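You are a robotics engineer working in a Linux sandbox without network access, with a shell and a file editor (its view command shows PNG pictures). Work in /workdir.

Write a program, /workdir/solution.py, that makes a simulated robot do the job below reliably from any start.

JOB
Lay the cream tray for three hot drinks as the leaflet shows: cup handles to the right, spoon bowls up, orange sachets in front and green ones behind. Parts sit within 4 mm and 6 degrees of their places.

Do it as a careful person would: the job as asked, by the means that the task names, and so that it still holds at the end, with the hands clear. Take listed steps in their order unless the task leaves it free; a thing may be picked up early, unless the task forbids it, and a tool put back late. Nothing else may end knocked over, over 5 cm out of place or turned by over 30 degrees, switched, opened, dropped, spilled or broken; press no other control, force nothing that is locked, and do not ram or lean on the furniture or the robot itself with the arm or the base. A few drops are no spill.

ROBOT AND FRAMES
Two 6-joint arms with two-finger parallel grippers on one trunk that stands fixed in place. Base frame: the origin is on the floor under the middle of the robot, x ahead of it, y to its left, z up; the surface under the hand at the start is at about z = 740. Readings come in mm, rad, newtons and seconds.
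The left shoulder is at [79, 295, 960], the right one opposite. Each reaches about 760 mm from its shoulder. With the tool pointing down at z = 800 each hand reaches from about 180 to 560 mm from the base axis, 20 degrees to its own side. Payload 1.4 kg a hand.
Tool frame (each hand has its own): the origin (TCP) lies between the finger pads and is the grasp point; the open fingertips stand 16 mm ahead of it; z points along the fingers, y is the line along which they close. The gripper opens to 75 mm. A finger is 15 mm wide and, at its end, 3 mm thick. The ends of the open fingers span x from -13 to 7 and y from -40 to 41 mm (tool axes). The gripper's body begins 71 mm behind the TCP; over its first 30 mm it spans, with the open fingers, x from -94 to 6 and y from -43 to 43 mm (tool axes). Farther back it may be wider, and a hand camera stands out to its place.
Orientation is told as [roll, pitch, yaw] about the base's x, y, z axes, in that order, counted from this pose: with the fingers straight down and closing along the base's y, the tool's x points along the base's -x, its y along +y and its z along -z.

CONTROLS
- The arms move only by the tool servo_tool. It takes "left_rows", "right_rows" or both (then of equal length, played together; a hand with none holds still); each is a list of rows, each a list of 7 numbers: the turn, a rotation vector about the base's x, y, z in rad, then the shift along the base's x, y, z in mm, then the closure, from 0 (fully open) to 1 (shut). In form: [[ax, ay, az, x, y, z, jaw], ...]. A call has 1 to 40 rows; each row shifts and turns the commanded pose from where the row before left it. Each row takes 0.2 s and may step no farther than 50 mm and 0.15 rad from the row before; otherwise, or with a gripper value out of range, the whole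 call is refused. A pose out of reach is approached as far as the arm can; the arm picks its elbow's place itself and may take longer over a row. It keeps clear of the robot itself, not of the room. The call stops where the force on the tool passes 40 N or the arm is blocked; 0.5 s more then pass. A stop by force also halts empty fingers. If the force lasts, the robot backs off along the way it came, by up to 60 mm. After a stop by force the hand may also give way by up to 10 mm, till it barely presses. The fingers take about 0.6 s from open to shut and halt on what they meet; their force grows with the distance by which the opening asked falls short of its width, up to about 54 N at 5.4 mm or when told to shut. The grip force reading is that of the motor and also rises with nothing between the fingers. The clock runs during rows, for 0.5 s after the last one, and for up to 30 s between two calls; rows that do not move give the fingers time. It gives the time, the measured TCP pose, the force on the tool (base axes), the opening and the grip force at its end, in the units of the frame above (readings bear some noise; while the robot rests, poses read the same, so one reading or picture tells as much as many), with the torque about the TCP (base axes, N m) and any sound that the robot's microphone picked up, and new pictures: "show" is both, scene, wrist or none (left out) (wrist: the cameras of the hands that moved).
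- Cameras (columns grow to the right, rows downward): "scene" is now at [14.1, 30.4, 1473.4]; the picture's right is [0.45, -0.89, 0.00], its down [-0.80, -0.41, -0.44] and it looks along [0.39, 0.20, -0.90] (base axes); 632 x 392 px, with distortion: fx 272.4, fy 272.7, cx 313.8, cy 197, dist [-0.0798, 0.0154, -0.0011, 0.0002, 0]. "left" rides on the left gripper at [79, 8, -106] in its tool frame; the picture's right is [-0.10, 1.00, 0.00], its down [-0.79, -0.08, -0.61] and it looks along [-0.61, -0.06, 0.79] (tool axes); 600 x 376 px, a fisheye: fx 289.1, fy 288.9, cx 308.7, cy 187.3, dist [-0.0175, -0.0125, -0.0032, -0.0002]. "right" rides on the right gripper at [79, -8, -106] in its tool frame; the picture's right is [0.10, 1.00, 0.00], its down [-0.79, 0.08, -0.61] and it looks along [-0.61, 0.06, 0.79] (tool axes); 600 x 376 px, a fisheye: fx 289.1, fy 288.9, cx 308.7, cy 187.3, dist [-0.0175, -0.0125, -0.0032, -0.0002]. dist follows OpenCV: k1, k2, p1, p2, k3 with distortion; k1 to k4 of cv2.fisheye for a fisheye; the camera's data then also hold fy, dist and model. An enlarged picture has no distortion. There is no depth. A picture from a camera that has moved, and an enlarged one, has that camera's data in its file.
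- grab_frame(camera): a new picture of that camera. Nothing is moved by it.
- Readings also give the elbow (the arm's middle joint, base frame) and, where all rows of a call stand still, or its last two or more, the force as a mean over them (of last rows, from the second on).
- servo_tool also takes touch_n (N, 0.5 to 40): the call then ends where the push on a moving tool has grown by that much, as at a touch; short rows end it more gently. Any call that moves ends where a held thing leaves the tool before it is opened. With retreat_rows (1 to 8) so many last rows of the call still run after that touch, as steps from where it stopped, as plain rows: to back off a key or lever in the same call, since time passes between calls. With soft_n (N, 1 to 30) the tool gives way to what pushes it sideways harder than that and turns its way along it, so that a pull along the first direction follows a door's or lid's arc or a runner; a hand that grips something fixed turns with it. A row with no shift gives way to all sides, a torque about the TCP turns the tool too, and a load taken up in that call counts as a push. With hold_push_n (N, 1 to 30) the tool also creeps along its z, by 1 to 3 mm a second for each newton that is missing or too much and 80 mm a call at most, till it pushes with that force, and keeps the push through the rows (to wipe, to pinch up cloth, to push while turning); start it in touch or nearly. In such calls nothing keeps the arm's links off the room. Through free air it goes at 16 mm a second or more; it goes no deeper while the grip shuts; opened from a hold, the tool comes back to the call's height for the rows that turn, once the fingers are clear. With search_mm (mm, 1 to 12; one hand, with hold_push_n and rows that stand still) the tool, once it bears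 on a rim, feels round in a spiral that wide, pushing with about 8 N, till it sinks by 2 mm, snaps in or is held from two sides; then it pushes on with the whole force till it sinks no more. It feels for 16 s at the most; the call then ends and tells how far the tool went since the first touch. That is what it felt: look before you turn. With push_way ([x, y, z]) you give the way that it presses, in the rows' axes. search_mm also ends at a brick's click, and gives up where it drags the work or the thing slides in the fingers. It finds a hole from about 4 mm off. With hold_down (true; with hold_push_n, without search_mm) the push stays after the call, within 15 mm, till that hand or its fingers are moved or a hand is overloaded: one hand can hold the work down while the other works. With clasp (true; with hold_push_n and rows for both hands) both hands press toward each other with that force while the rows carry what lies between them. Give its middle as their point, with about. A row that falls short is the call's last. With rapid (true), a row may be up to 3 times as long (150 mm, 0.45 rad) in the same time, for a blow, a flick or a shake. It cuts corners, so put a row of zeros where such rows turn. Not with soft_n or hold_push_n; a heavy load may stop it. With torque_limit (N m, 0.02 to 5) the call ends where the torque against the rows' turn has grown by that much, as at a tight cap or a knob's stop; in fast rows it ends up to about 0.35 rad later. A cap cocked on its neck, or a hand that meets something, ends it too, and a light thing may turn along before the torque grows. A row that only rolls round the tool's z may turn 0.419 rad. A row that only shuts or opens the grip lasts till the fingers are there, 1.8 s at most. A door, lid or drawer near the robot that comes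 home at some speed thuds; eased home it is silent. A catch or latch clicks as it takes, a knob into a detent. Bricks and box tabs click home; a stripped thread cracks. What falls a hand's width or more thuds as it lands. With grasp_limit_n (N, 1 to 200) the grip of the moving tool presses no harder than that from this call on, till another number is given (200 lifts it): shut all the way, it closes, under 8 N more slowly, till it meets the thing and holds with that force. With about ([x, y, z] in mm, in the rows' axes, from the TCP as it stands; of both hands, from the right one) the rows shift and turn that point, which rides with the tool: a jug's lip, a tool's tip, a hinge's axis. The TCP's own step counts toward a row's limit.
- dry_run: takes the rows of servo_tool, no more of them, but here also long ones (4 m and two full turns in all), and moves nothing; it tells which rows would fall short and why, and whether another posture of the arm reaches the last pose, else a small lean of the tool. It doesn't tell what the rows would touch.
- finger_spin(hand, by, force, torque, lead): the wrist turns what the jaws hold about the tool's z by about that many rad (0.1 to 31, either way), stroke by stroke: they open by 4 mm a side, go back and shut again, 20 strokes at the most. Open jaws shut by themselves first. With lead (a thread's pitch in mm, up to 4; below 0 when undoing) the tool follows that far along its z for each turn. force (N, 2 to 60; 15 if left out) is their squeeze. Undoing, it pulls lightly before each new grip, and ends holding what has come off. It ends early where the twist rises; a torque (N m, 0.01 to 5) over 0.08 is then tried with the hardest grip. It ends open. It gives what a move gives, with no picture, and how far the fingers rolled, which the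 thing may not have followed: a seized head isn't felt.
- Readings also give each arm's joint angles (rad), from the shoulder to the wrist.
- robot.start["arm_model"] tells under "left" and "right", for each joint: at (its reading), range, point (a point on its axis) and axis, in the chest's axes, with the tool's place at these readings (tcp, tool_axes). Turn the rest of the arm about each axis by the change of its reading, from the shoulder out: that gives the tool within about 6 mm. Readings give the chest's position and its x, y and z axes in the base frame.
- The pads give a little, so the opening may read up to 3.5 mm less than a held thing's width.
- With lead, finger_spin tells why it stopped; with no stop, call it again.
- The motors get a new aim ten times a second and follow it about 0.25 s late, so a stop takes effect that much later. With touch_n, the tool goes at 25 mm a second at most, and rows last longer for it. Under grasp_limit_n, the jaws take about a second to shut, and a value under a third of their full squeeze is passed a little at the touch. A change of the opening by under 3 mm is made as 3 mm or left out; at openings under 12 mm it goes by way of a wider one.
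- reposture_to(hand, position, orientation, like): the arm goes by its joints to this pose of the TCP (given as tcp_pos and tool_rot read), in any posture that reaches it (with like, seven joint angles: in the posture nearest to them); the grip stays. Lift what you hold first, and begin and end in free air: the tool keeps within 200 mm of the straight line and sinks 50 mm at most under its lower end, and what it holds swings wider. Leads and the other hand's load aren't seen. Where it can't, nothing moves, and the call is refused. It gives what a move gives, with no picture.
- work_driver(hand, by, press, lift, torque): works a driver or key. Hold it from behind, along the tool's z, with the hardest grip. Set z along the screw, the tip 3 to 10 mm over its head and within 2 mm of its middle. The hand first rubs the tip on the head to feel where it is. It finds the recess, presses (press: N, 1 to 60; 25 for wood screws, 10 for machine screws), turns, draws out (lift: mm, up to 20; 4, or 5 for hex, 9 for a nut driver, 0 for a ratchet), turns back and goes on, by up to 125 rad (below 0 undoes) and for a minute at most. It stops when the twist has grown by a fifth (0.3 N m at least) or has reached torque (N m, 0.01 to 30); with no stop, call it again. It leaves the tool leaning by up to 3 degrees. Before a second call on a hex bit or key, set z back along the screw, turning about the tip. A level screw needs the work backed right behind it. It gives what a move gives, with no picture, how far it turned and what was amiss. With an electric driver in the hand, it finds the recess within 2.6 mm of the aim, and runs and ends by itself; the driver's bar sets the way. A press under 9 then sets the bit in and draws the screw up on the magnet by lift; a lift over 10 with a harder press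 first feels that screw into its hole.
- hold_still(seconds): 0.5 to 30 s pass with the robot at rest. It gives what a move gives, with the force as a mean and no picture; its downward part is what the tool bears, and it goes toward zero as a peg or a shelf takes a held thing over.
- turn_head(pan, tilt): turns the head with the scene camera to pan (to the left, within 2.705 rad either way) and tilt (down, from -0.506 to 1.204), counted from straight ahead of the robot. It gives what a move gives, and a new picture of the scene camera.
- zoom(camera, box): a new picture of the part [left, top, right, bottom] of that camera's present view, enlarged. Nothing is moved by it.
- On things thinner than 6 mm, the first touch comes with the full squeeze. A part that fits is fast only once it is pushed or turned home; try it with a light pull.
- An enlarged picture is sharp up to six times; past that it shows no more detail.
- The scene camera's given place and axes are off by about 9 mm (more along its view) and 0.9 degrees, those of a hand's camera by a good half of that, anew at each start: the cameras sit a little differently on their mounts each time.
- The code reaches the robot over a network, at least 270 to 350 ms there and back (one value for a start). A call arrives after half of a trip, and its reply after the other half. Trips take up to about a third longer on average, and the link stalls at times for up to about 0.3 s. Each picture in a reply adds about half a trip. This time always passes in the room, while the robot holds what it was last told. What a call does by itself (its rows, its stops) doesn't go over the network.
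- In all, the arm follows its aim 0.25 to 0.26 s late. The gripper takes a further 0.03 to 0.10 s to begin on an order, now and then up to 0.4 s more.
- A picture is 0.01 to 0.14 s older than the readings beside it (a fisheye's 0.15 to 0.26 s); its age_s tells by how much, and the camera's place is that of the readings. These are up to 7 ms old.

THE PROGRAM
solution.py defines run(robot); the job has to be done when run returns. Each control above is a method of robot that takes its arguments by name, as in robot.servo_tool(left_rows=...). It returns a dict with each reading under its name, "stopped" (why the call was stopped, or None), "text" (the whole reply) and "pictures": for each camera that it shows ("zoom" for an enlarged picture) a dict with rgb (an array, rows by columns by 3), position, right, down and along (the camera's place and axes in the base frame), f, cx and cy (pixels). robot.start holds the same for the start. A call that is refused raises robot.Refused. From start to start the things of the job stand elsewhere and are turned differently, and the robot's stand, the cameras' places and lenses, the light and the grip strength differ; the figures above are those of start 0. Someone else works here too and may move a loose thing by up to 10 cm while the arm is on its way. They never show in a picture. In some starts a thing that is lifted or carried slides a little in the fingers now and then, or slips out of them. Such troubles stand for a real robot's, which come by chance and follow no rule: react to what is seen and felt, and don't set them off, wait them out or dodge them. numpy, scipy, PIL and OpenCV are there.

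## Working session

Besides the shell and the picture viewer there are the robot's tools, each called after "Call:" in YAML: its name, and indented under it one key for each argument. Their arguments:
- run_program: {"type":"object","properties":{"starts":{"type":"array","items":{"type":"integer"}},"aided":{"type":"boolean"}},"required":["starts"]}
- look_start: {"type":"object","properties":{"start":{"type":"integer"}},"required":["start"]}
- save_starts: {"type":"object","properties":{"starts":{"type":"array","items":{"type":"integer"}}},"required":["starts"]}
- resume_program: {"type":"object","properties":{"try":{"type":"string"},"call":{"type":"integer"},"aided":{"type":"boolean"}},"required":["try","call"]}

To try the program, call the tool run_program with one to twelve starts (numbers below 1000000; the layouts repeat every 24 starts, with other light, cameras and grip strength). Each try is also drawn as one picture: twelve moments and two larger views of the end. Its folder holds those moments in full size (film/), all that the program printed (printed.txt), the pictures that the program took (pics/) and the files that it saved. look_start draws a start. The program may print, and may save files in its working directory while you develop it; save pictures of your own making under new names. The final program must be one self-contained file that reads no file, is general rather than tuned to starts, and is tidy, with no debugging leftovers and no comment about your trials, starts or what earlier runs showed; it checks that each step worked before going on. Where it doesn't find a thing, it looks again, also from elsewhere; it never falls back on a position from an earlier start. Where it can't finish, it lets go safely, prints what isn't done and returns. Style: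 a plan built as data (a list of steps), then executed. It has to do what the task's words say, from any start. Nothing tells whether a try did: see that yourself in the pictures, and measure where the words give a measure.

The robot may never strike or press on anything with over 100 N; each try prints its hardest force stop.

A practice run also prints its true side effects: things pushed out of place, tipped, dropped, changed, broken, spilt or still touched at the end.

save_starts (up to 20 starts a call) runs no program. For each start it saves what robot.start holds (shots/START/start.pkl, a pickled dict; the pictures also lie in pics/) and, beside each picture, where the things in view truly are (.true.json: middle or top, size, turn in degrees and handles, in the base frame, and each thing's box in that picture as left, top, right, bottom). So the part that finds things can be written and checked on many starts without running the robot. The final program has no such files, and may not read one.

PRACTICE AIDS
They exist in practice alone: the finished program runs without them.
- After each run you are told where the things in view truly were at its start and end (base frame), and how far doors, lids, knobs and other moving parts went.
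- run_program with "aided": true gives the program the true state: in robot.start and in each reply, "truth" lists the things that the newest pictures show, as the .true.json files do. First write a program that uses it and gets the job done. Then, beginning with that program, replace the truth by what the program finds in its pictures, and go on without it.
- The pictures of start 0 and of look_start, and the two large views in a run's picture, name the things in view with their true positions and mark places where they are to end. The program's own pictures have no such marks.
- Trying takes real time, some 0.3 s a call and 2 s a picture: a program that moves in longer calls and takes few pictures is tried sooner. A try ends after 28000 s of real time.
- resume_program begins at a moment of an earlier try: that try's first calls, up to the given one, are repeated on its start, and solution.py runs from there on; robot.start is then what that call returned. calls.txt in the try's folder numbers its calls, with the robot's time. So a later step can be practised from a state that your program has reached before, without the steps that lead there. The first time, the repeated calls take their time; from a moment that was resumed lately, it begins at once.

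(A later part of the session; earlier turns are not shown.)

```bash
cd /workdir; cat src/d_shapes.py
```

```text
# ------------------------------------------------------------------ shapes
# Each shape has its origin under the middle of its foot, with z up.

TABLE, MAT = 740.0, 749.0
FINGERTIP = 15.5


@dataclass(eq=False)
class Solid:
    """A box, or a cylinder about its z axis."""
    frame: np.ndarray
    half: np.ndarray
    round: bool = False

    def moved(self, T):
        return Solid(T @ self.frame, self.half, self.round)

    def distance(self, points):
        p = np.abs(apply(inverse(self.frame), points))
        d = p - self.half
        if self.round:
            d = np.stack([np.hypot(p[..., 0], p[..., 1]) - self.half[0], d[..., 2]], -1)
        return np.linalg.norm(np.maximum(d, 0), axis=-1) + np.minimum(d.max(-1), 0)

    def hides(self, points, eye, margin=0.0):
        local, half = inverse(self.frame), self.half + margin
        p = apply(local, points)
        d = apply(local, eye) - p + 1e-7
        near, far = np.sort([(-half - p) / d, (half - p) / d], axis=0)
        near, far = near.max(-1), far.min(-1)
        if self.round:
            length = (d[:, :2] ** 2).sum(1)
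            middle = -(p * d)[:, :2].sum(1) / length
            chord = np.sqrt(np.maximum(middle ** 2 - ((p[:, :2] ** 2).sum(1) - half[0] ** 2) / length, 0))
            near, far = np.maximum(near, middle - chord), np.minimum(far, middle + chord)
        return (far > near) & (far > 0) & (near < 1)

    def skin(self):
        """Points all over the surface."""
        axes = [np.linspace(-h, h, int(h / 7) + 2) for h in self.half]
        if self.round:
            points = np.vstack([circle(self.half[0], z, int(self.half[0] / 2) + 6)[0] for z in axes[2]])
        else:
            points = np.array(list(product(*axes)))
        return apply(self.frame, points)


def block(x, y, half_x, half_y, bottom, top):
    return Solid(shift(x, y, (bottom + top) / 2), np.array([half_x, half_y, (top - bottom) / 2]))


def drum(radius, bottom, top, x=0.0, y=0.0):
    return Solid(shift(x, y, (bottom + top) / 2), np.array([radius, radius, (top - bottom) / 2]), True)


def facing(eye, at, normal):
    """Cosine between a surface's normal and the way to the eye."""
    return (unit(eye - at) * normal).sum(-1)


def circle(radius, z, count):
    """Points, tangents and radial directions of a level circle."""
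    a = np.linspace(0, 2 * np.pi, count, endpoint=False)
    radial = np.c_[np.cos(a), np.sin(a), np.zeros(count)]
    return radius * radial + z * Z, radial[:, [1, 0, 2]] * [-1, 1, 0], radial


def ring(radius, z, way, kind, weight=1.0, count=40):
    at, along, radial = circle(radius, z, count)
    return Edges.of(at, along, way * radial, kind, weight)


def segment(a, b, out, kind, weight=1.0, count=8):
    a, b = np.asarray(a, float), np.asarray(b, float)
    return Edges.of(a + ((np.arange(count) + 0.5) / count)[:, None] * (b - a), unit(b - a), out, kind, weight)


def rectangle(centre, half, z):
    """The four sides of a level rectangle: both ends, the outward direction and the half length."""
    for out, along, a, b in ((X, Y, *half), (-X, Y, *half), (Y, X, *half[::-1]), (-Y, X, *half[::-1])):
        middle = np.array([*centre, z]) + out * a
        yield middle - along * b, middle + along * b, out, b


def turned_outline(profile, eye, kind, count=48):
    """The silhouette of a convex turned body, whose profile (radius, z) runs from bottom to top."""
    profile = np.array(profile, float)
    slopes = [(0, -1)] + [unit([dz, -dr]) for dr, dz in np.diff(profile, axis=0)] + [(0, 1)]
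    parts = []
    for (radius, z), below, above in zip(profile, slopes, slopes[1:]):
        at, along, radial = circle(radius, z, count)
        first, second = (n[0] * radial + n[1] * Z for n in (below, above))
        parts.append(Edges.of(at, along, unit(first + second), kind)[facing(eye, at, first) * facing(eye, at, second) < 0])
    for (r0, z0), (r1, z1) in zip(profile, profile[1:]):
        cosine = (r0 + (r1 - r0) / (z1 - z0) * (eye[2] - z0)) / max(norm(eye[:2]), 1e-6)
        for way in (1, -1) if abs(cosine) < 1 else ():
            angle = np.arctan2(eye[1], eye[0]) + way * np.arccos(cosine)
            out = np.array([np.cos(angle), np.sin(angle), 0])
            steps = int((z1 - z0) / 5 * np.sqrt(1 - unit(eye - z0 * Z)[2] ** 2)) + 1
            parts.append(segment(r0 * out + z0 * Z, r1 * out + z1 * Z, out, kind, 1, steps))
    return Edges.join(parts)


def hull_outline(points, eye, kind, spacing):
    """The silhouette of the convex hull of these points."""
    sight = unit(points.mean(0) - eye)
    plane = np.linalg.svd(sight[None])[2][1:]
    flat = (points - eye) @ plane.T / ((points - eye) @ sight)[:, None] * norm(points.mean(0) - eye)
    order = cv2.convexHull(flat.astype(np.float32), returnPoints=False).ravel()
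    order = np.r_[order, order[0]]
    marks = np.r_[0, np.cumsum(np.linalg.norm(np.diff(flat[order], axis=0), axis=1))]
    s = np.linspace(0, marks[-1], int(marks[-1] / spacing) + 4, endpoint=False)
    at, before, after = (np.array([np.interp(s + d, marks[:-1], c, period=marks[-1]) for c in points[order[:-1]].T]).T
                         for d in (0, -0.5, 0.5))
    out = unit(np.cross(after - before, sight))
    return Edges.of(at, unit(after - before), out * np.sign((out * (at - points.mean(0))).sum(1, keepdims=True)), kind)


def near_side(edges, eye):
    return edges[facing(eye, edges.at, unit(edges.at * [1, 1, 0])) > 0.1]


def from_above(edges, eye):
    """The edges of a mouth tell nothing to an eye that sees it edge on."""
    return edges[facing(eye, edges.at, Z) > 0.2]


def band_outline(inner, outer, bottom, top, eye, kind, count=32):
    """The outer and inner silhouettes of a low ring."""
    parts = []
    for radius, way in ((outer, 1), (inner, -1)):
        at, along, radial = circle(radius, bottom, count)
        away = facing(eye, at, way * radial) < 0
        parts.append(Edges.of(at + np.outer(away, Z) * (top - bottom), along, way * radial, kind, np.where(away, 1, .5)))
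    return Edges.join(parts)


def block_outline(half, bottom, top, eye, kind):
    """The top edges of a block, and the lower and upright ones of its silhouette."""
    parts = []
    for a, b, out, length in rectangle((0, 0), half, top):
        parts.append(segment(a, b, out, kind, 1, int(length / 5)))
        if facing(eye, a, out) > 0.1:
            parts.append(segment(a + (bottom - top) * Z, b + (bottom - top) * Z, out, kind, 0.3, int(length / 10)))
    for sx, sy in product((1, -1), repeat=2):
        corner = np.array([sx * half[0], sy * half[1], 0])
        if facing(eye, corner, sx * X) * facing(eye, corner, sy * Y) < 0:
            parts.append(segment(corner, corner + top * Z, unit([sx, sy, 0]), kind, 1, 5))
    return Edges.join(parts)


def slot_places(x, y):
    """The six slots of a sachet rack, from the front to the back, left before right."""
    return [(x + 27.0 * row, y + 35.0 * column) for row in (-1, 0, 1) for column in (1, -1)]


def slot_edges(x, y, half, z, kind):
    return Edges.join([segment(a, b, -out, kind, 1, 7 if length > 20 else 2) for centre in slot_places(x, y)
                       for a, b, out, length in rectangle(centre, half, z)])


def pinch(azimuth, lean):
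    """A tool that closes level. Its camera looks toward the azimuth, and its fingers lean that way."""
    return turn(Z, azimuth) @ turn(Y, -lean) @ DOWN


def tip_at(point, tool):
    """The tool, so turned, with the middle between its fingertips at the point."""
    return pose(point) @ tool @ shift(z=-FINGERTIP)


def rim_grasps(inner, outer, height, depth, flare, leans):
    """Grasps with one finger on each side of a round wall, which flares outward by so many degrees."""
    corners = np.array([(-46, 0, -31), (-15, 0, 3), (-5.5, 0, FINGERTIP), (6.5, 0, FINGERTIP), (6.5, 0, -31)])
    finger, grasps = np.vstack([np.linspace(a, b, 50) for a, b in zip(corners, corners[1:])]), []
    for way, lean in product((90, -90), leans):
        outline = apply(pinch(0, lean), finger)
        lowest = outline[:, 2].min()
        deep = next(d for d in np.arange(depth, 0, -0.5) if np.ptp(outline[outline[:, 2] < lowest + d, 0]) < 28)
        chord = outline[outline[:, 2] < lowest + deep, 0]
        radius = (outer + np.sqrt(inner ** 2 - np.ptp(chord) ** 2 / 4)) / 2
        wall = shift(radius, 0, height) @ turn(Y, flare) @ turn(Z, way)
        grasps.append(wall @ shift(-(chord.min() + chord.max()) / 2, 0, -deep - lowest) @ pinch(0, lean))
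    return grasps


def all_round(grasps):
    return [turn(Z, azimuth) @ grasp for grasp in grasps for azimuth in range(0, 360, 15)]


def low_grasps(heights, tilts, reach):
    """Grasps from above on a thing that lies with its -x side up; the fingertips pass its axis by `reach`."""
    return [shift(z=height) @ turn(Y, -90) @ turn(Z, way) @ tip_at((0, 0, 6 * abs(np.sin(tilt * DEG)) - reach), pinch(0, tilt * s))
            for height, tilt, (way, s) in product(heights, tilts, ((0, 1), (180, -1)))]


def on_its_side(height, middle, step, tilt=90):
    """Poses of a fallen thing, every so many degrees round, with its middle at this height."""
    return [upright(0, 0, height, heading) @ turn(Y, tilt) @ shift(z=-middle) for heading in range(0, 360, step)]


@dataclass
class Clasp:
    """How the fingers meet a thing, at one grasp or at many. The directions are in tool axes."""
    width: np.ndarray       # of the thing between them
    gap: np.ndarray         # how far they open
    way_in: np.ndarray      # the side from which they come
    way_out: np.ndarray     # and that to which they leave


@dataclass
class Style:
    """A way of lifting a thing: how far it leans toward the robot at these heights, to spare the arm's reach."""
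    heights: tuple = (0,)
    leans: tuple = (0,)
    cost: float = 0.0

    def lean(self, height=0.0):
        return np.interp(height, self.heights, self.leans)


class Shape:
    solids = []
    grasps = []             # tool poses in its frame
    low_grasps = []         # further ones for when it has fallen over
    width, breadth = 0.0, 0.0                   # where it is mostly gripped, and right across
    slack, squeeze = 0.0, 0.0                   # how much wider the fingers open; with how many newtons they hold
    depth = 0.0             # how far the fingers go along it
    lift = 35.0             # how far it has to be lifted to be clear of all that stands round it
    wall = 0.0              # how far a thing that stands in it has to be lifted at least
    rise = 0.0              # how far the hand goes up as it lets go, to keep its lower finger clear
    styles = [Style()]      # the ways of lifting it
    slant = 0.0             # how far its foot is set forward for each degree that it leans in its place
    play = (1.0, 0.5, 1.2, 0.8, 1.2, 1.0)       # how far it may shift and turn in the fingers, in tool axes
    period = 0.0            # the turn after which it looks the same again; 0 if it is round
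    rests = [[shift(z=-3)], [shift(z=-5) @ turn(axis, 15) for axis in (X, -X, Y, -Y)]]    # looked for in these, in turn
    falls = []              # and in these if it may have fallen over
    samples = 50            # how many edge points that takes
    tips = True             # whether it is small enough to stand tilted on the mat's edge
    flat = False            # whether it is thin: it lies flat between the fingers, and may lean where it stands
    slim = False            # whether it is long and light: it goes into a narrow hole, and may pass from hand to hand
    adjustable = False      # whether it can be set right where it stands, without being lifted
    twists = (0,)           # the angles by which the closing fingers can turn it where it stands
    drift = (0.4, 0.4, 0.3, 0.2, 0.2, 0.8)      # how far a fitted pose is still doubted at the next look
    settling = (2, 2, 0.3, 0.7, 0.7, 8)         # how far it may have moved in its place
    wobbles = []            # the turns there, if any, that a fit would not find by itself

    def __init__(self):
        self.skin = np.vstack([solid.skin() for solid in self.solids])
        self.middle = (self.skin.min(0) + self.skin.max(0)) / 2 * Z
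        self.grasps, self.low_grasps = (np.reshape(grasps, (-1, 4, 4)) for grasps in (self.grasps, self.low_grasps))
        self.radius = np.linalg.norm(self.skin - self.middle, axis=1).max()

    def body(self, eye, colour):
        raise NotImplementedError

    def across(self, grasps):
        """Which of these grasps span its whole breadth."""
        return np.zeros(grasps.shape[:-2], bool)

    def clasp(self, grasps):
        """The fingers come and go along its axis, as far as that lies in their plane, or else lengthwise."""
        across = self.across(grasps)
        width = np.where(across, self.breadth, self.width)
        way = np.where((across | self.slim)[..., None], -Z, unit(grasps[..., 2, :3] * [1, 0, 1]))
        return Clasp(width, np.minimum(width + self.slack, FULL_OPENING), way, way)

    def awkwardness(self, grasps):
        """The cost of these grasps as such."""
        return 3.0 * self.across(grasps)

    def turnable(self, grasps):
        """Which of these grasps can twist it."""
        return np.zeros(len(grasps), bool)

    def marks(self, eye, colour):
        """The edges that tell the turn of a round body."""
        return None

    def edges(self, eye, colour):
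        return Edges.join([part for part in (self.body(eye, colour), self.marks(eye, colour)) if part is not None])


class Furniture(Shape):
    """The large things that stand level and are not carried."""
    rests = [[turn(Z, yaw) for yaw in yaws] for yaws in ((-5, 0, 5), (-20, -15, -10, 10, 15, 20))]
    period, tips, drift = 180.0, False, (0.5, 0.5, 0.2, 0.05, 0.05, 0.3)


class Tray(Furniture):
    FLOOR = 4.6
    SAUCER_RINGS = {"red": (-61.7, 128.0), "green": (-61.7, 0.0), "blue": (-61.7, -128.0)}
    HOLDER_RING = (72.3, 148.7)
    JAR_RINGS = {"white": (75.3, -92.15), "yellow": (75.3, -158.15)}
    RINGS = ([(*at, 32.5, 35.5, 2.1) for at in SAUCER_RINGS.values()] + [(*HOLDER_RING, 37.6, 40.2, 6.2)]
             + [(*at, 28.6, 31.4, 6.1) for at in JAR_RINGS.values()])
    RACK, RACK_HALF, RACK_TOP = (72.3, 21.0), (43.8, 71.9), 38.0
    rests, samples = [[turn(Z, yaw) for yaw in yaws] for yaws in ((-3, 0, 3), (-12, -9, -6, 6, 9, 12))], 90

    def __init__(self):
        self.rack = block(*self.RACK, *self.RACK_HALF, 0, self.RACK_TOP)
        self.solids = ([self.rack, block(0, 0, 129.6, 199.8, -5, self.FLOOR - 1)]
                       + [block(127.1 * s, 0, 2.5, 199.8, 0, 19.7) for s in (1, -1)]
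                       + [block(0, 197.3 * s, 129.6, 2.5, 0, 19.7) for s in (1, -1)]
                       + [drum(outer, 0, self.FLOOR + height, x, y) for x, y, _, outer, height in self.RINGS])
        super().__init__()

    def body(self, eye, colour):
        parts = [slot_edges(*self.RACK, (7.55, 32.5), self.RACK_TOP, BRIGHT)]
        for x, y, inner, outer, height in self.RINGS:
            parts.append(band_outline(inner, outer, self.FLOOR, self.FLOOR + height, eye - [x, y, 0], DARK).moved(shift(x, y)))
        for a, b, out, _ in rectangle(self.RACK, self.RACK_HALF, self.RACK_TOP):
            front = facing(eye, a, out) > 0
            drop = (self.FLOOR - self.RACK_TOP) * Z * front
            parts.append(segment(a + drop, b + drop, out, DARK, .5 if front else 1, 16))
        for a, b, out, _ in rectangle((0, 0), (127.6, 197.8), 17.7):
            rim = segment(0.93 * a + 0.07 * b, 0.07 * a + 0.93 * b, out, BRIGHT, 0.7, 30)
            bulge = unit(np.cross(rim.along, eye - rim.at))
            rim.at = rim.at + 2.0 * bulge * np.sign(bulge @ out)[:, None]
            parts.append(rim[facing(eye, rim.at, out) < 0.05])
        edges = Edges.join(parts)
        return edges[~self.rack.hides(edges.at, eye, -0.5)]


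class SachetBox(Furniture):
    FLOOR, TOP = 4.0, 37.8
    solids = [block(0, 0, 44.1, 71.8, 0, TOP)]

    def body(self, eye, colour):
        return Edges.join([block_outline((44.1, 71.8), 1.8, self.TOP, eye, colour),
                           slot_edges(0, 0, (7.94, 32.65), self.TOP, ANY)])


class FullSachetBox(SachetBox):
    """The box as it looks with all six sachets in it."""
    samples = 90

    def body(self, eye, colour):
        places = [shift(x, y, self.FLOOR) for x, y in slot_places(0, 0)]
        edges = Edges.join([super().body(eye, colour)]
                           + [SACHET.body(apply(inverse(T), eye), ANY).moved(T) for T in places])
        blocks = self.solids + [SACHET.solids[0].moved(T) for T in places]
        return edges[~np.any([solid.hides(edges.at + 6 * unit(eye - edges.at), eye) for solid in blocks], axis=0)]


class SpoonStand(Furniture):
    FLOOR, TOP, HOLES = 4.0, 45.5, (-42.0, 0.0, 42.0)
    solids = [block(0, 0, 60.2, 16.9, 0, TOP)]

    def body(self, eye, colour):
        return Edges.join([block_outline((60.2, 16.9), 0.5, self.TOP, eye, ANY)]
                          + [ring(5.55, self.TOP, 1, DARK, 1, 10).moved(shift(x)) for x in self.HOLES])


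class Leaflet(Furniture):
    SHEET = turn(Y, 28)
    solids = [block(12, 0, 16, 213, 0, 300).moved(SHEET), block(85, 0, 70, 213, 0, 100)]
    rests = [[upright(0, 0, TABLE - MAT, yaw) for yaw in range(-21, 22, 3)]]

    def body(self, eye, colour):
        sides = [segment(a, b, out, BRIGHT if out[0] else ANY, 1, 20)
                 for a, b, out, _ in rectangle((148.5, 0), (148.5, 210), 0)]
        return Edges.join(sides).moved(self.SHEET @ turn(Y, -90))


class Sachet(Shape):
    HEIGHT = 82.0
    solids = [block(0, 0, 3.5, 30, 0, HEIGHT)]
    grasps = [turn(Z, way) @ shift(offset, 0, height) @ pinch(0, lean) for way in (90, -90)
              for lean in range(-60, 71, 5) for offset, height in ((0, 69), (-11, 70), (11, 70), (-18, 72))]
    low_grasps = low_grasps((30, 41, 52), range(-30, 31, 15), -0.5)
    rests, falls = [], on_its_side(8, 41, 8)
    width, breadth, slack, squeeze, depth, lift = 7.0, 59.0, 10.0, 10.0, 30.0, 92.0
    styles = [Style((54, 84), (0, 12)), Style((0, 30, 92), (0, 10, 14), 2), Style((0, 30, 92), (2.5, 12, 17), 4)]
    play, drift = (1.5, 0.2, 1.5, 0.3, 2.0, 0.4), (0.4, 0.4, 0.1, 0.2, 0.4, 0.4)
    period, flat, adjustable, slant = 180.0, True, True, -0.4
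    settling, wobbles = (2, 2, 0.3, 0.7, 2, 3), [turn(Y, 4), turn(Y, -4)]

    def across(self, grasps):
        return np.abs(grasps[..., 1, 1]) > 0.6

    def awkwardness(self, grasps):
        return np.where(self.across(grasps), 3, (grasps[..., 1, 3] / 14) ** 2)

    def body(self, eye, colour):
        face, openness = np.sign(eye[0]) * 3.0, abs(unit(eye - 49 * Z)[0])
        parts = [segment((0, -28, 82.5), (0, 28, 82.5), Z, colour, 1, 14), segment((0, -28, 0), (0, 28, 0), -Z, ANY, 0.5, 10)]
        z = np.arange(2.0, 82.0, 4.0)
        for s in (1, -1):
            at = np.c_[0 * z, s * (27.8 + 2.2 * (z / 41 - 1) ** 2), z]
            parts.append(Edges.of(at, Z, s * Y, np.where(z > 49, colour, ANY), np.where(z > 49, 1, 0.5)))
        parts += [segment((face, -16, 49.3), (face, 16, 49.3), -Z, colour, 0.5, 8),
                  ring(9.5, 0, 1, colour, 0.5, 12).moved(shift(face, 0, 36.3) @ turn(Y, 90))]
        return Edges.join(parts)[:None if openness > 0.25 else 0]       # edge on, its bulge hides its seams


class Spoon(Shape):
    """The hollow of its bowl faces along -x."""
    HEIGHT = 122.0
    BOWL = np.vstack([(x, 0, 105) + circle(size, 0, 32)[0][:, [2, 0, 1]] * (0, 11.2, 17)
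                      for x, size in ((-2.2, 1), (-1.2, 1), (0.35, 0.9), (1.6, 0.64), (2.3, 0.3))])
    HANDLE = np.array([(x, s * y, z) for x, s in product((-1.6, 1.6), (1, -1))
                       for y, z in ((2.0, 0), (4.0, 2), (4.8, 6), (4.5, 40), (2.7, 89))])
    solids = [block(0, 0, 2, 5, 0, 88), block(0, 0, 3, 11.5, 88, HEIGHT)]
    low_grasps = low_grasps((25, 37, 49, 61, 72), range(-30, 31, 15), -1.0)
    rests, falls = [], on_its_side(7, 61, 6)
    width, breadth, slack, squeeze, depth, lift = 5.0, 22.5, 11.0, 15.0, 22.0, 52.0
    styles = [Style((54, 84), (0, 7)), Style((0, 22, 50, 82), (0, 3, 7, 11), 2),
              Style((0, 22, 50, 82), (1.1, 4.5, 8.5, 13), 5), Style((0, 22, 50, 82), (2.5, 6, 10, 15), 8)]
    play, drift = (1.5, 0.5, 1.5, 1.0, 3.0, 2.0), (0.4, 0.4, 0.1, 0.6, 0.6, 2.0)
    period, flat, slim, adjustable, slant, twists = 360.0, True, True, True, 0.2, (0, 15, -15, 30, -30)
    settling = (1.5, 1.5, 0.3, 2, 2, 4)
    wobbles = [turn(axis, 3.5) for axis in (X, -X, Y, -Y)] + [shift(-lean / 4) @ turn(Y, lean) for lean in (6, -6, 10, -10)]

    def __init__(self):
        def grasps(ways, heights, leans):
            return [turn(Z, way) @ tip_at((8 * np.sin(lean * DEG), 0, height - 8 * np.cos(lean * DEG)), pinch(0, lean))
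                    for way, height, lean in product(ways, heights, leans)]
        hand = hand_spheres(3.2, 0)
        on_handle = grasps((90, -90, 0, 180), (58, 66, 74), (-105, -90, -75, -60, -50, -40, 75, 90, 105))
        on_edges = [shift(-1.5) @ grasp @ shift(-2.5) for grasp in grasps((0, 180), [107], range(-30, 46, 5))]
        self.grasps = grasps((90, -90), [106], range(-90, 91, 10)) + on_edges + [
            grasp for grasp in on_handle if (cdist(self.BOWL, apply(grasp, hand[:, :3])) - hand[:, 3]).min() > 3]
        super().__init__()

    def across(self, grasps):
        return (np.abs(grasps[..., 1, 1]) > 0.6) & (grasps[..., 2, 3] > 95)

    def turnable(self, grasps):
        return (np.abs(grasps[:, 0, 1]) > 0.9) & (grasps[:, 2, 3] < 88)

    def body(self, eye, colour):
        bowl, handle = hull_outline(self.BOWL, eye, ANY, 3.0), hull_outline(self.HANDLE, eye, ANY, 4.0)
        behind_bowl = block(0, 0, 2.3, 9, 89, 120).hides(handle.at, eye)
        return Edges.join([bowl[bowl.at[:, 2] > 89], handle[(handle.at[:, 2] < 87) & ~behind_bowl]])


class Can(Shape):
    """A straight vessel. It is taken by its rim, or by its sides when it has fallen over."""

    def across(self, grasps):
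        return np.abs((grasps[..., :3, 1] * grasps[..., :3, 3]).sum(-1)) < 12


class Holder(Can):
    FLOOR, HEIGHT, TUBE_TOP = 3.0, 72.0, 55.8
    TUBES = [turn(Z, azimuth) @ shift(19.0) for azimuth in (0, -120, 120)]
    solids = [drum(36, 0, HEIGHT)]
    grasps = all_round(rim_grasps(32.8, 36, HEIGHT, 12, 0, range(-40, 71, 10)))
    low_grasps, falls = low_grasps((36, 46), range(20, 61, 10), 9), on_its_side(33, 36, 15)
    width, breadth, slack, squeeze, depth, wall = 5.5, 71.0, 12.5, 25.0, 13.0, 82.0
    period, drift, wobbles = 120.0, (0.4, 0.4, 0.3, 0.2, 0.2, 2.0), [turn(Z, 8), turn(Z, -8)]

    def body(self, eye, colour):
        outer, inner = turned_outline([(36, 68), (36, 72)], eye, DARK), band_outline(32.8, 36, 68, 72, eye, ANY, 48)[48:]
        return Edges.join([near_side(ring(35.2, 1, 1, colour), eye), turned_outline([(35.3, 1), (35.3, 10)], eye, colour, 0),
                           turned_outline([(35.0, 10), (35.0, 66)], eye, colour, 0), outer[outer.at[:, 2] > 71],
                           from_above(inner, eye)])

    def marks(self, eye, colour):
        parts = []
        for tube in self.TUBES:
            near = apply(inverse(tube), eye)
            parts += [part.moved(tube) for part in (
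                ring(9.4, self.TUBE_TOP, 1, ANY, 1, 28), near_side(ring(8.4, self.TUBE_TOP, -1, BRIGHT, 1, 28), near),
                turned_outline([(9.4, 30), (9.4, self.TUBE_TOP)], near, DARK, 0))]
        edges = Edges.join(parts)
        mouth = edges.at + (eye - edges.at) * (self.HEIGHT - edges.at[:, 2:]) / (eye[2] - edges.at[:, 2:])
        behind = [drum(9.0, 0, self.TUBE_TOP - 0.5).moved(tube).hides(edges.at, eye) for tube in self.TUBES]
        return edges[(np.hypot(mouth[:, 0], mouth[:, 1]) < 32) & ~np.any(behind, axis=0) & (eye[2] > self.HEIGHT)]


class FullHolder(Holder):
    """With spoons in it there is no room at its rim: the fingers come from the side and span it."""
    grasps = all_round([shift(z=69) @ pinch(0, lean) @ shift(3) for lean in range(0, 51, 10)])
    breadth, squeeze, depth = 72.0, 15.0, 34.0
    play, adjustable = (1.0, 1.0, 1.0, 1.0, 1.0, 1.0), True

    def clasp(self, grasps):
        up = unit(grasps[..., 2, :3] * [1, 0, 1])
        return replace(super().clasp(grasps), way_in=unit(np.cross(up, Y) + 0.35 * up), way_out=up)


class Jar(Can):
    HEIGHT = 50.5
    solids = [drum(27.15, 0, HEIGHT)]
    grasps = all_round(rim_grasps(23.4, 27.15, HEIGHT, 13, 0, range(-50, 61, 10)))
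    low_grasps, falls = low_grasps((22, 32), range(20, 61, 10), 8), on_its_side(24, 25, 15)
    width, breadth, slack, squeeze, depth = 6.0, 54.3, 12.0, 30.0, 14.0

    def body(self, eye, colour):
        mouth = Edges.join([near_side(ring(27.0, self.HEIGHT, 1, BRIGHT), eye), ring(23.4, self.HEIGHT, -1, BRIGHT)])
        return Edges.join([turned_outline([(26.8, 1), (27.0, self.HEIGHT)], eye, colour), from_above(mouth, eye)])


class Lid(Shape):
    SEAT, HEIGHT = 6.7, 31.0
    solids = [drum(28.5, 0, 14), drum(8, 14, HEIGHT)]
    grasps = all_round([tip_at((5 * np.sin(lean * DEG), 0, 17 + 5 * abs(np.sin(lean * DEG))), pinch(0, lean))
                        for lean in range(-20, 41, 10)])
    width, slack, squeeze, depth = 16.0, 16.0, 15.0, 15.0

    def body(self, eye, colour):
        disc = ring(27.2, 9.8, 1, colour, 1, 48)
        disc.kind = np.where(facing(eye, disc.at, disc.out) > 0.3, BRIGHT, colour)
        return Edges.join([disc[~self.solids[1].hides(disc.at, eye, 1)], ring(6, 31, 1, ANY, 0.3, 12),
                           turned_outline([(8, 17), (8, 28)], eye, ANY, 0)])


class Saucer(Shape):
    WELL, HEIGHT = 4.7, 20.4
    solids = [drum(54.6, 12, HEIGHT), drum(45, 0, 12)]
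    grasps = all_round([shift(54.6, 0, 19.4) @ turn(Y, 55) @ turn(Z, way) @ tip_at((-2.5 + 0.17 * lean, 0, -14 + 0.08 * lean), pinch(0, lean))
                        for way in (90, -90) for lean in (0, 12, 24)])
    width, slack, squeeze, depth, rise = 3.0, 9.5, 30.0, 14.0, 5.0

    def body(self, eye, colour):
        return turned_outline([(30, 1), (54.6, 18.9), (54.6, self.HEIGHT)], eye, colour, 72)


class Cup(Shape):
    HEIGHT = 52.7
    PROFILE = [(19.5, 0), (25, 8), (29.6, 15), (32.5, 25), (34.6, 38), (36.08, HEIGHT)]
    HANDLE = np.array([(36, 0, 44), (42, 0, 45.2), (48, 0, 45), (52.5, 0, 42.7), (55, 0, 39), (55.3, 0, 34.5), (54, 0, 30),
                       (47, 0, 25.5), (40, 0, 22.3), (34, 0, 19.8)], float)
    solids = [drum(36.1, 20, HEIGHT), drum(32, 0, 20), block(46, 0, 13, 3.5, 18, 49)]
    grasps = [grasp for grasp in all_round(rim_grasps(32.6, 36.1, HEIGHT, 17, 5, range(-10, 51, 10))) if grasp[0, 3] < 18]
    falls = on_its_side(32, 26, 15, 80)
    width, slack, squeeze, depth = 5.5, 14.5, 30.0, 18.0
    period, wobbles = 360.0, [turn(Z, 8), turn(Z, -8)]

    def body(self, eye, colour):
        mouth = ring(32.56, self.HEIGHT, -1, colour, 1, 48)
        return Edges.join([turned_outline(self.PROFILE, eye, colour), from_above(mouth, eye)])

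    def marks(self, eye, colour):
        at = np.vstack([self.HANDLE[:-1] + share * np.diff(self.HANDLE, axis=0) for share in (0.25, 0.75)])
        along = unit(np.vstack([np.diff(self.HANDLE, axis=0)] * 2))
        out = unit(np.cross(along, eye - at))
        edges = Edges.join([Edges.of(at + 3.5 * way * out, along, way * out, ANY) for way in (1, -1)])
        return edges[~drum(36.5, 15, self.HEIGHT).hides(edges.at, eye)]


class Fingers(Shape):
    """The outline of both fingers as the hand's camera sees it, in the tool frame."""

    def __init__(self, width):
        self.width = width

    def body(self, eye, colour):
        parts = []
        for s in (1, -1):
            def edge(a, b, out, count):
                return segment(*([x, s * (self.width / 2 + y), z] for x, y, z in (a, b)), out, DARK, 1, count)
            parts += [edge((6, 2.96, 13), (6, 7.5, -12.4), s * Y, 14), edge((6, 7.5, -12.4), (6, 23.4, -50.6), s * Y, 20),
                      edge((6, 23.4, -53), (6, 23.4, -63), s * Y, 5), edge((6, .8, 14.3), (6, 2, 14.3), Z, 3)]
            if self.width > 35:
                parts += [edge((5, .23, 15), (-5, .23, 15), -s * Y, 5), edge((-6, .23, 14), (-15, -.1, 3), -s * Y, 6),
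                          edge((-15, -.1, 3), (-46, 2, -31), -s * Y, 14)]
        return Edges.join(parts)


TRAY, BOX, FULL_BOX, STAND, LEAFLET = Tray(), SachetBox(), FullSachetBox(), SpoonStand(), Leaflet()
SACHET, SPOON, HOLDER, JAR, LID, SAUCER, CUP = Sachet(), Spoon(), Holder(), Jar(), Lid(), Saucer(), Cup()
FULL_HOLDER = FullHolder()
```

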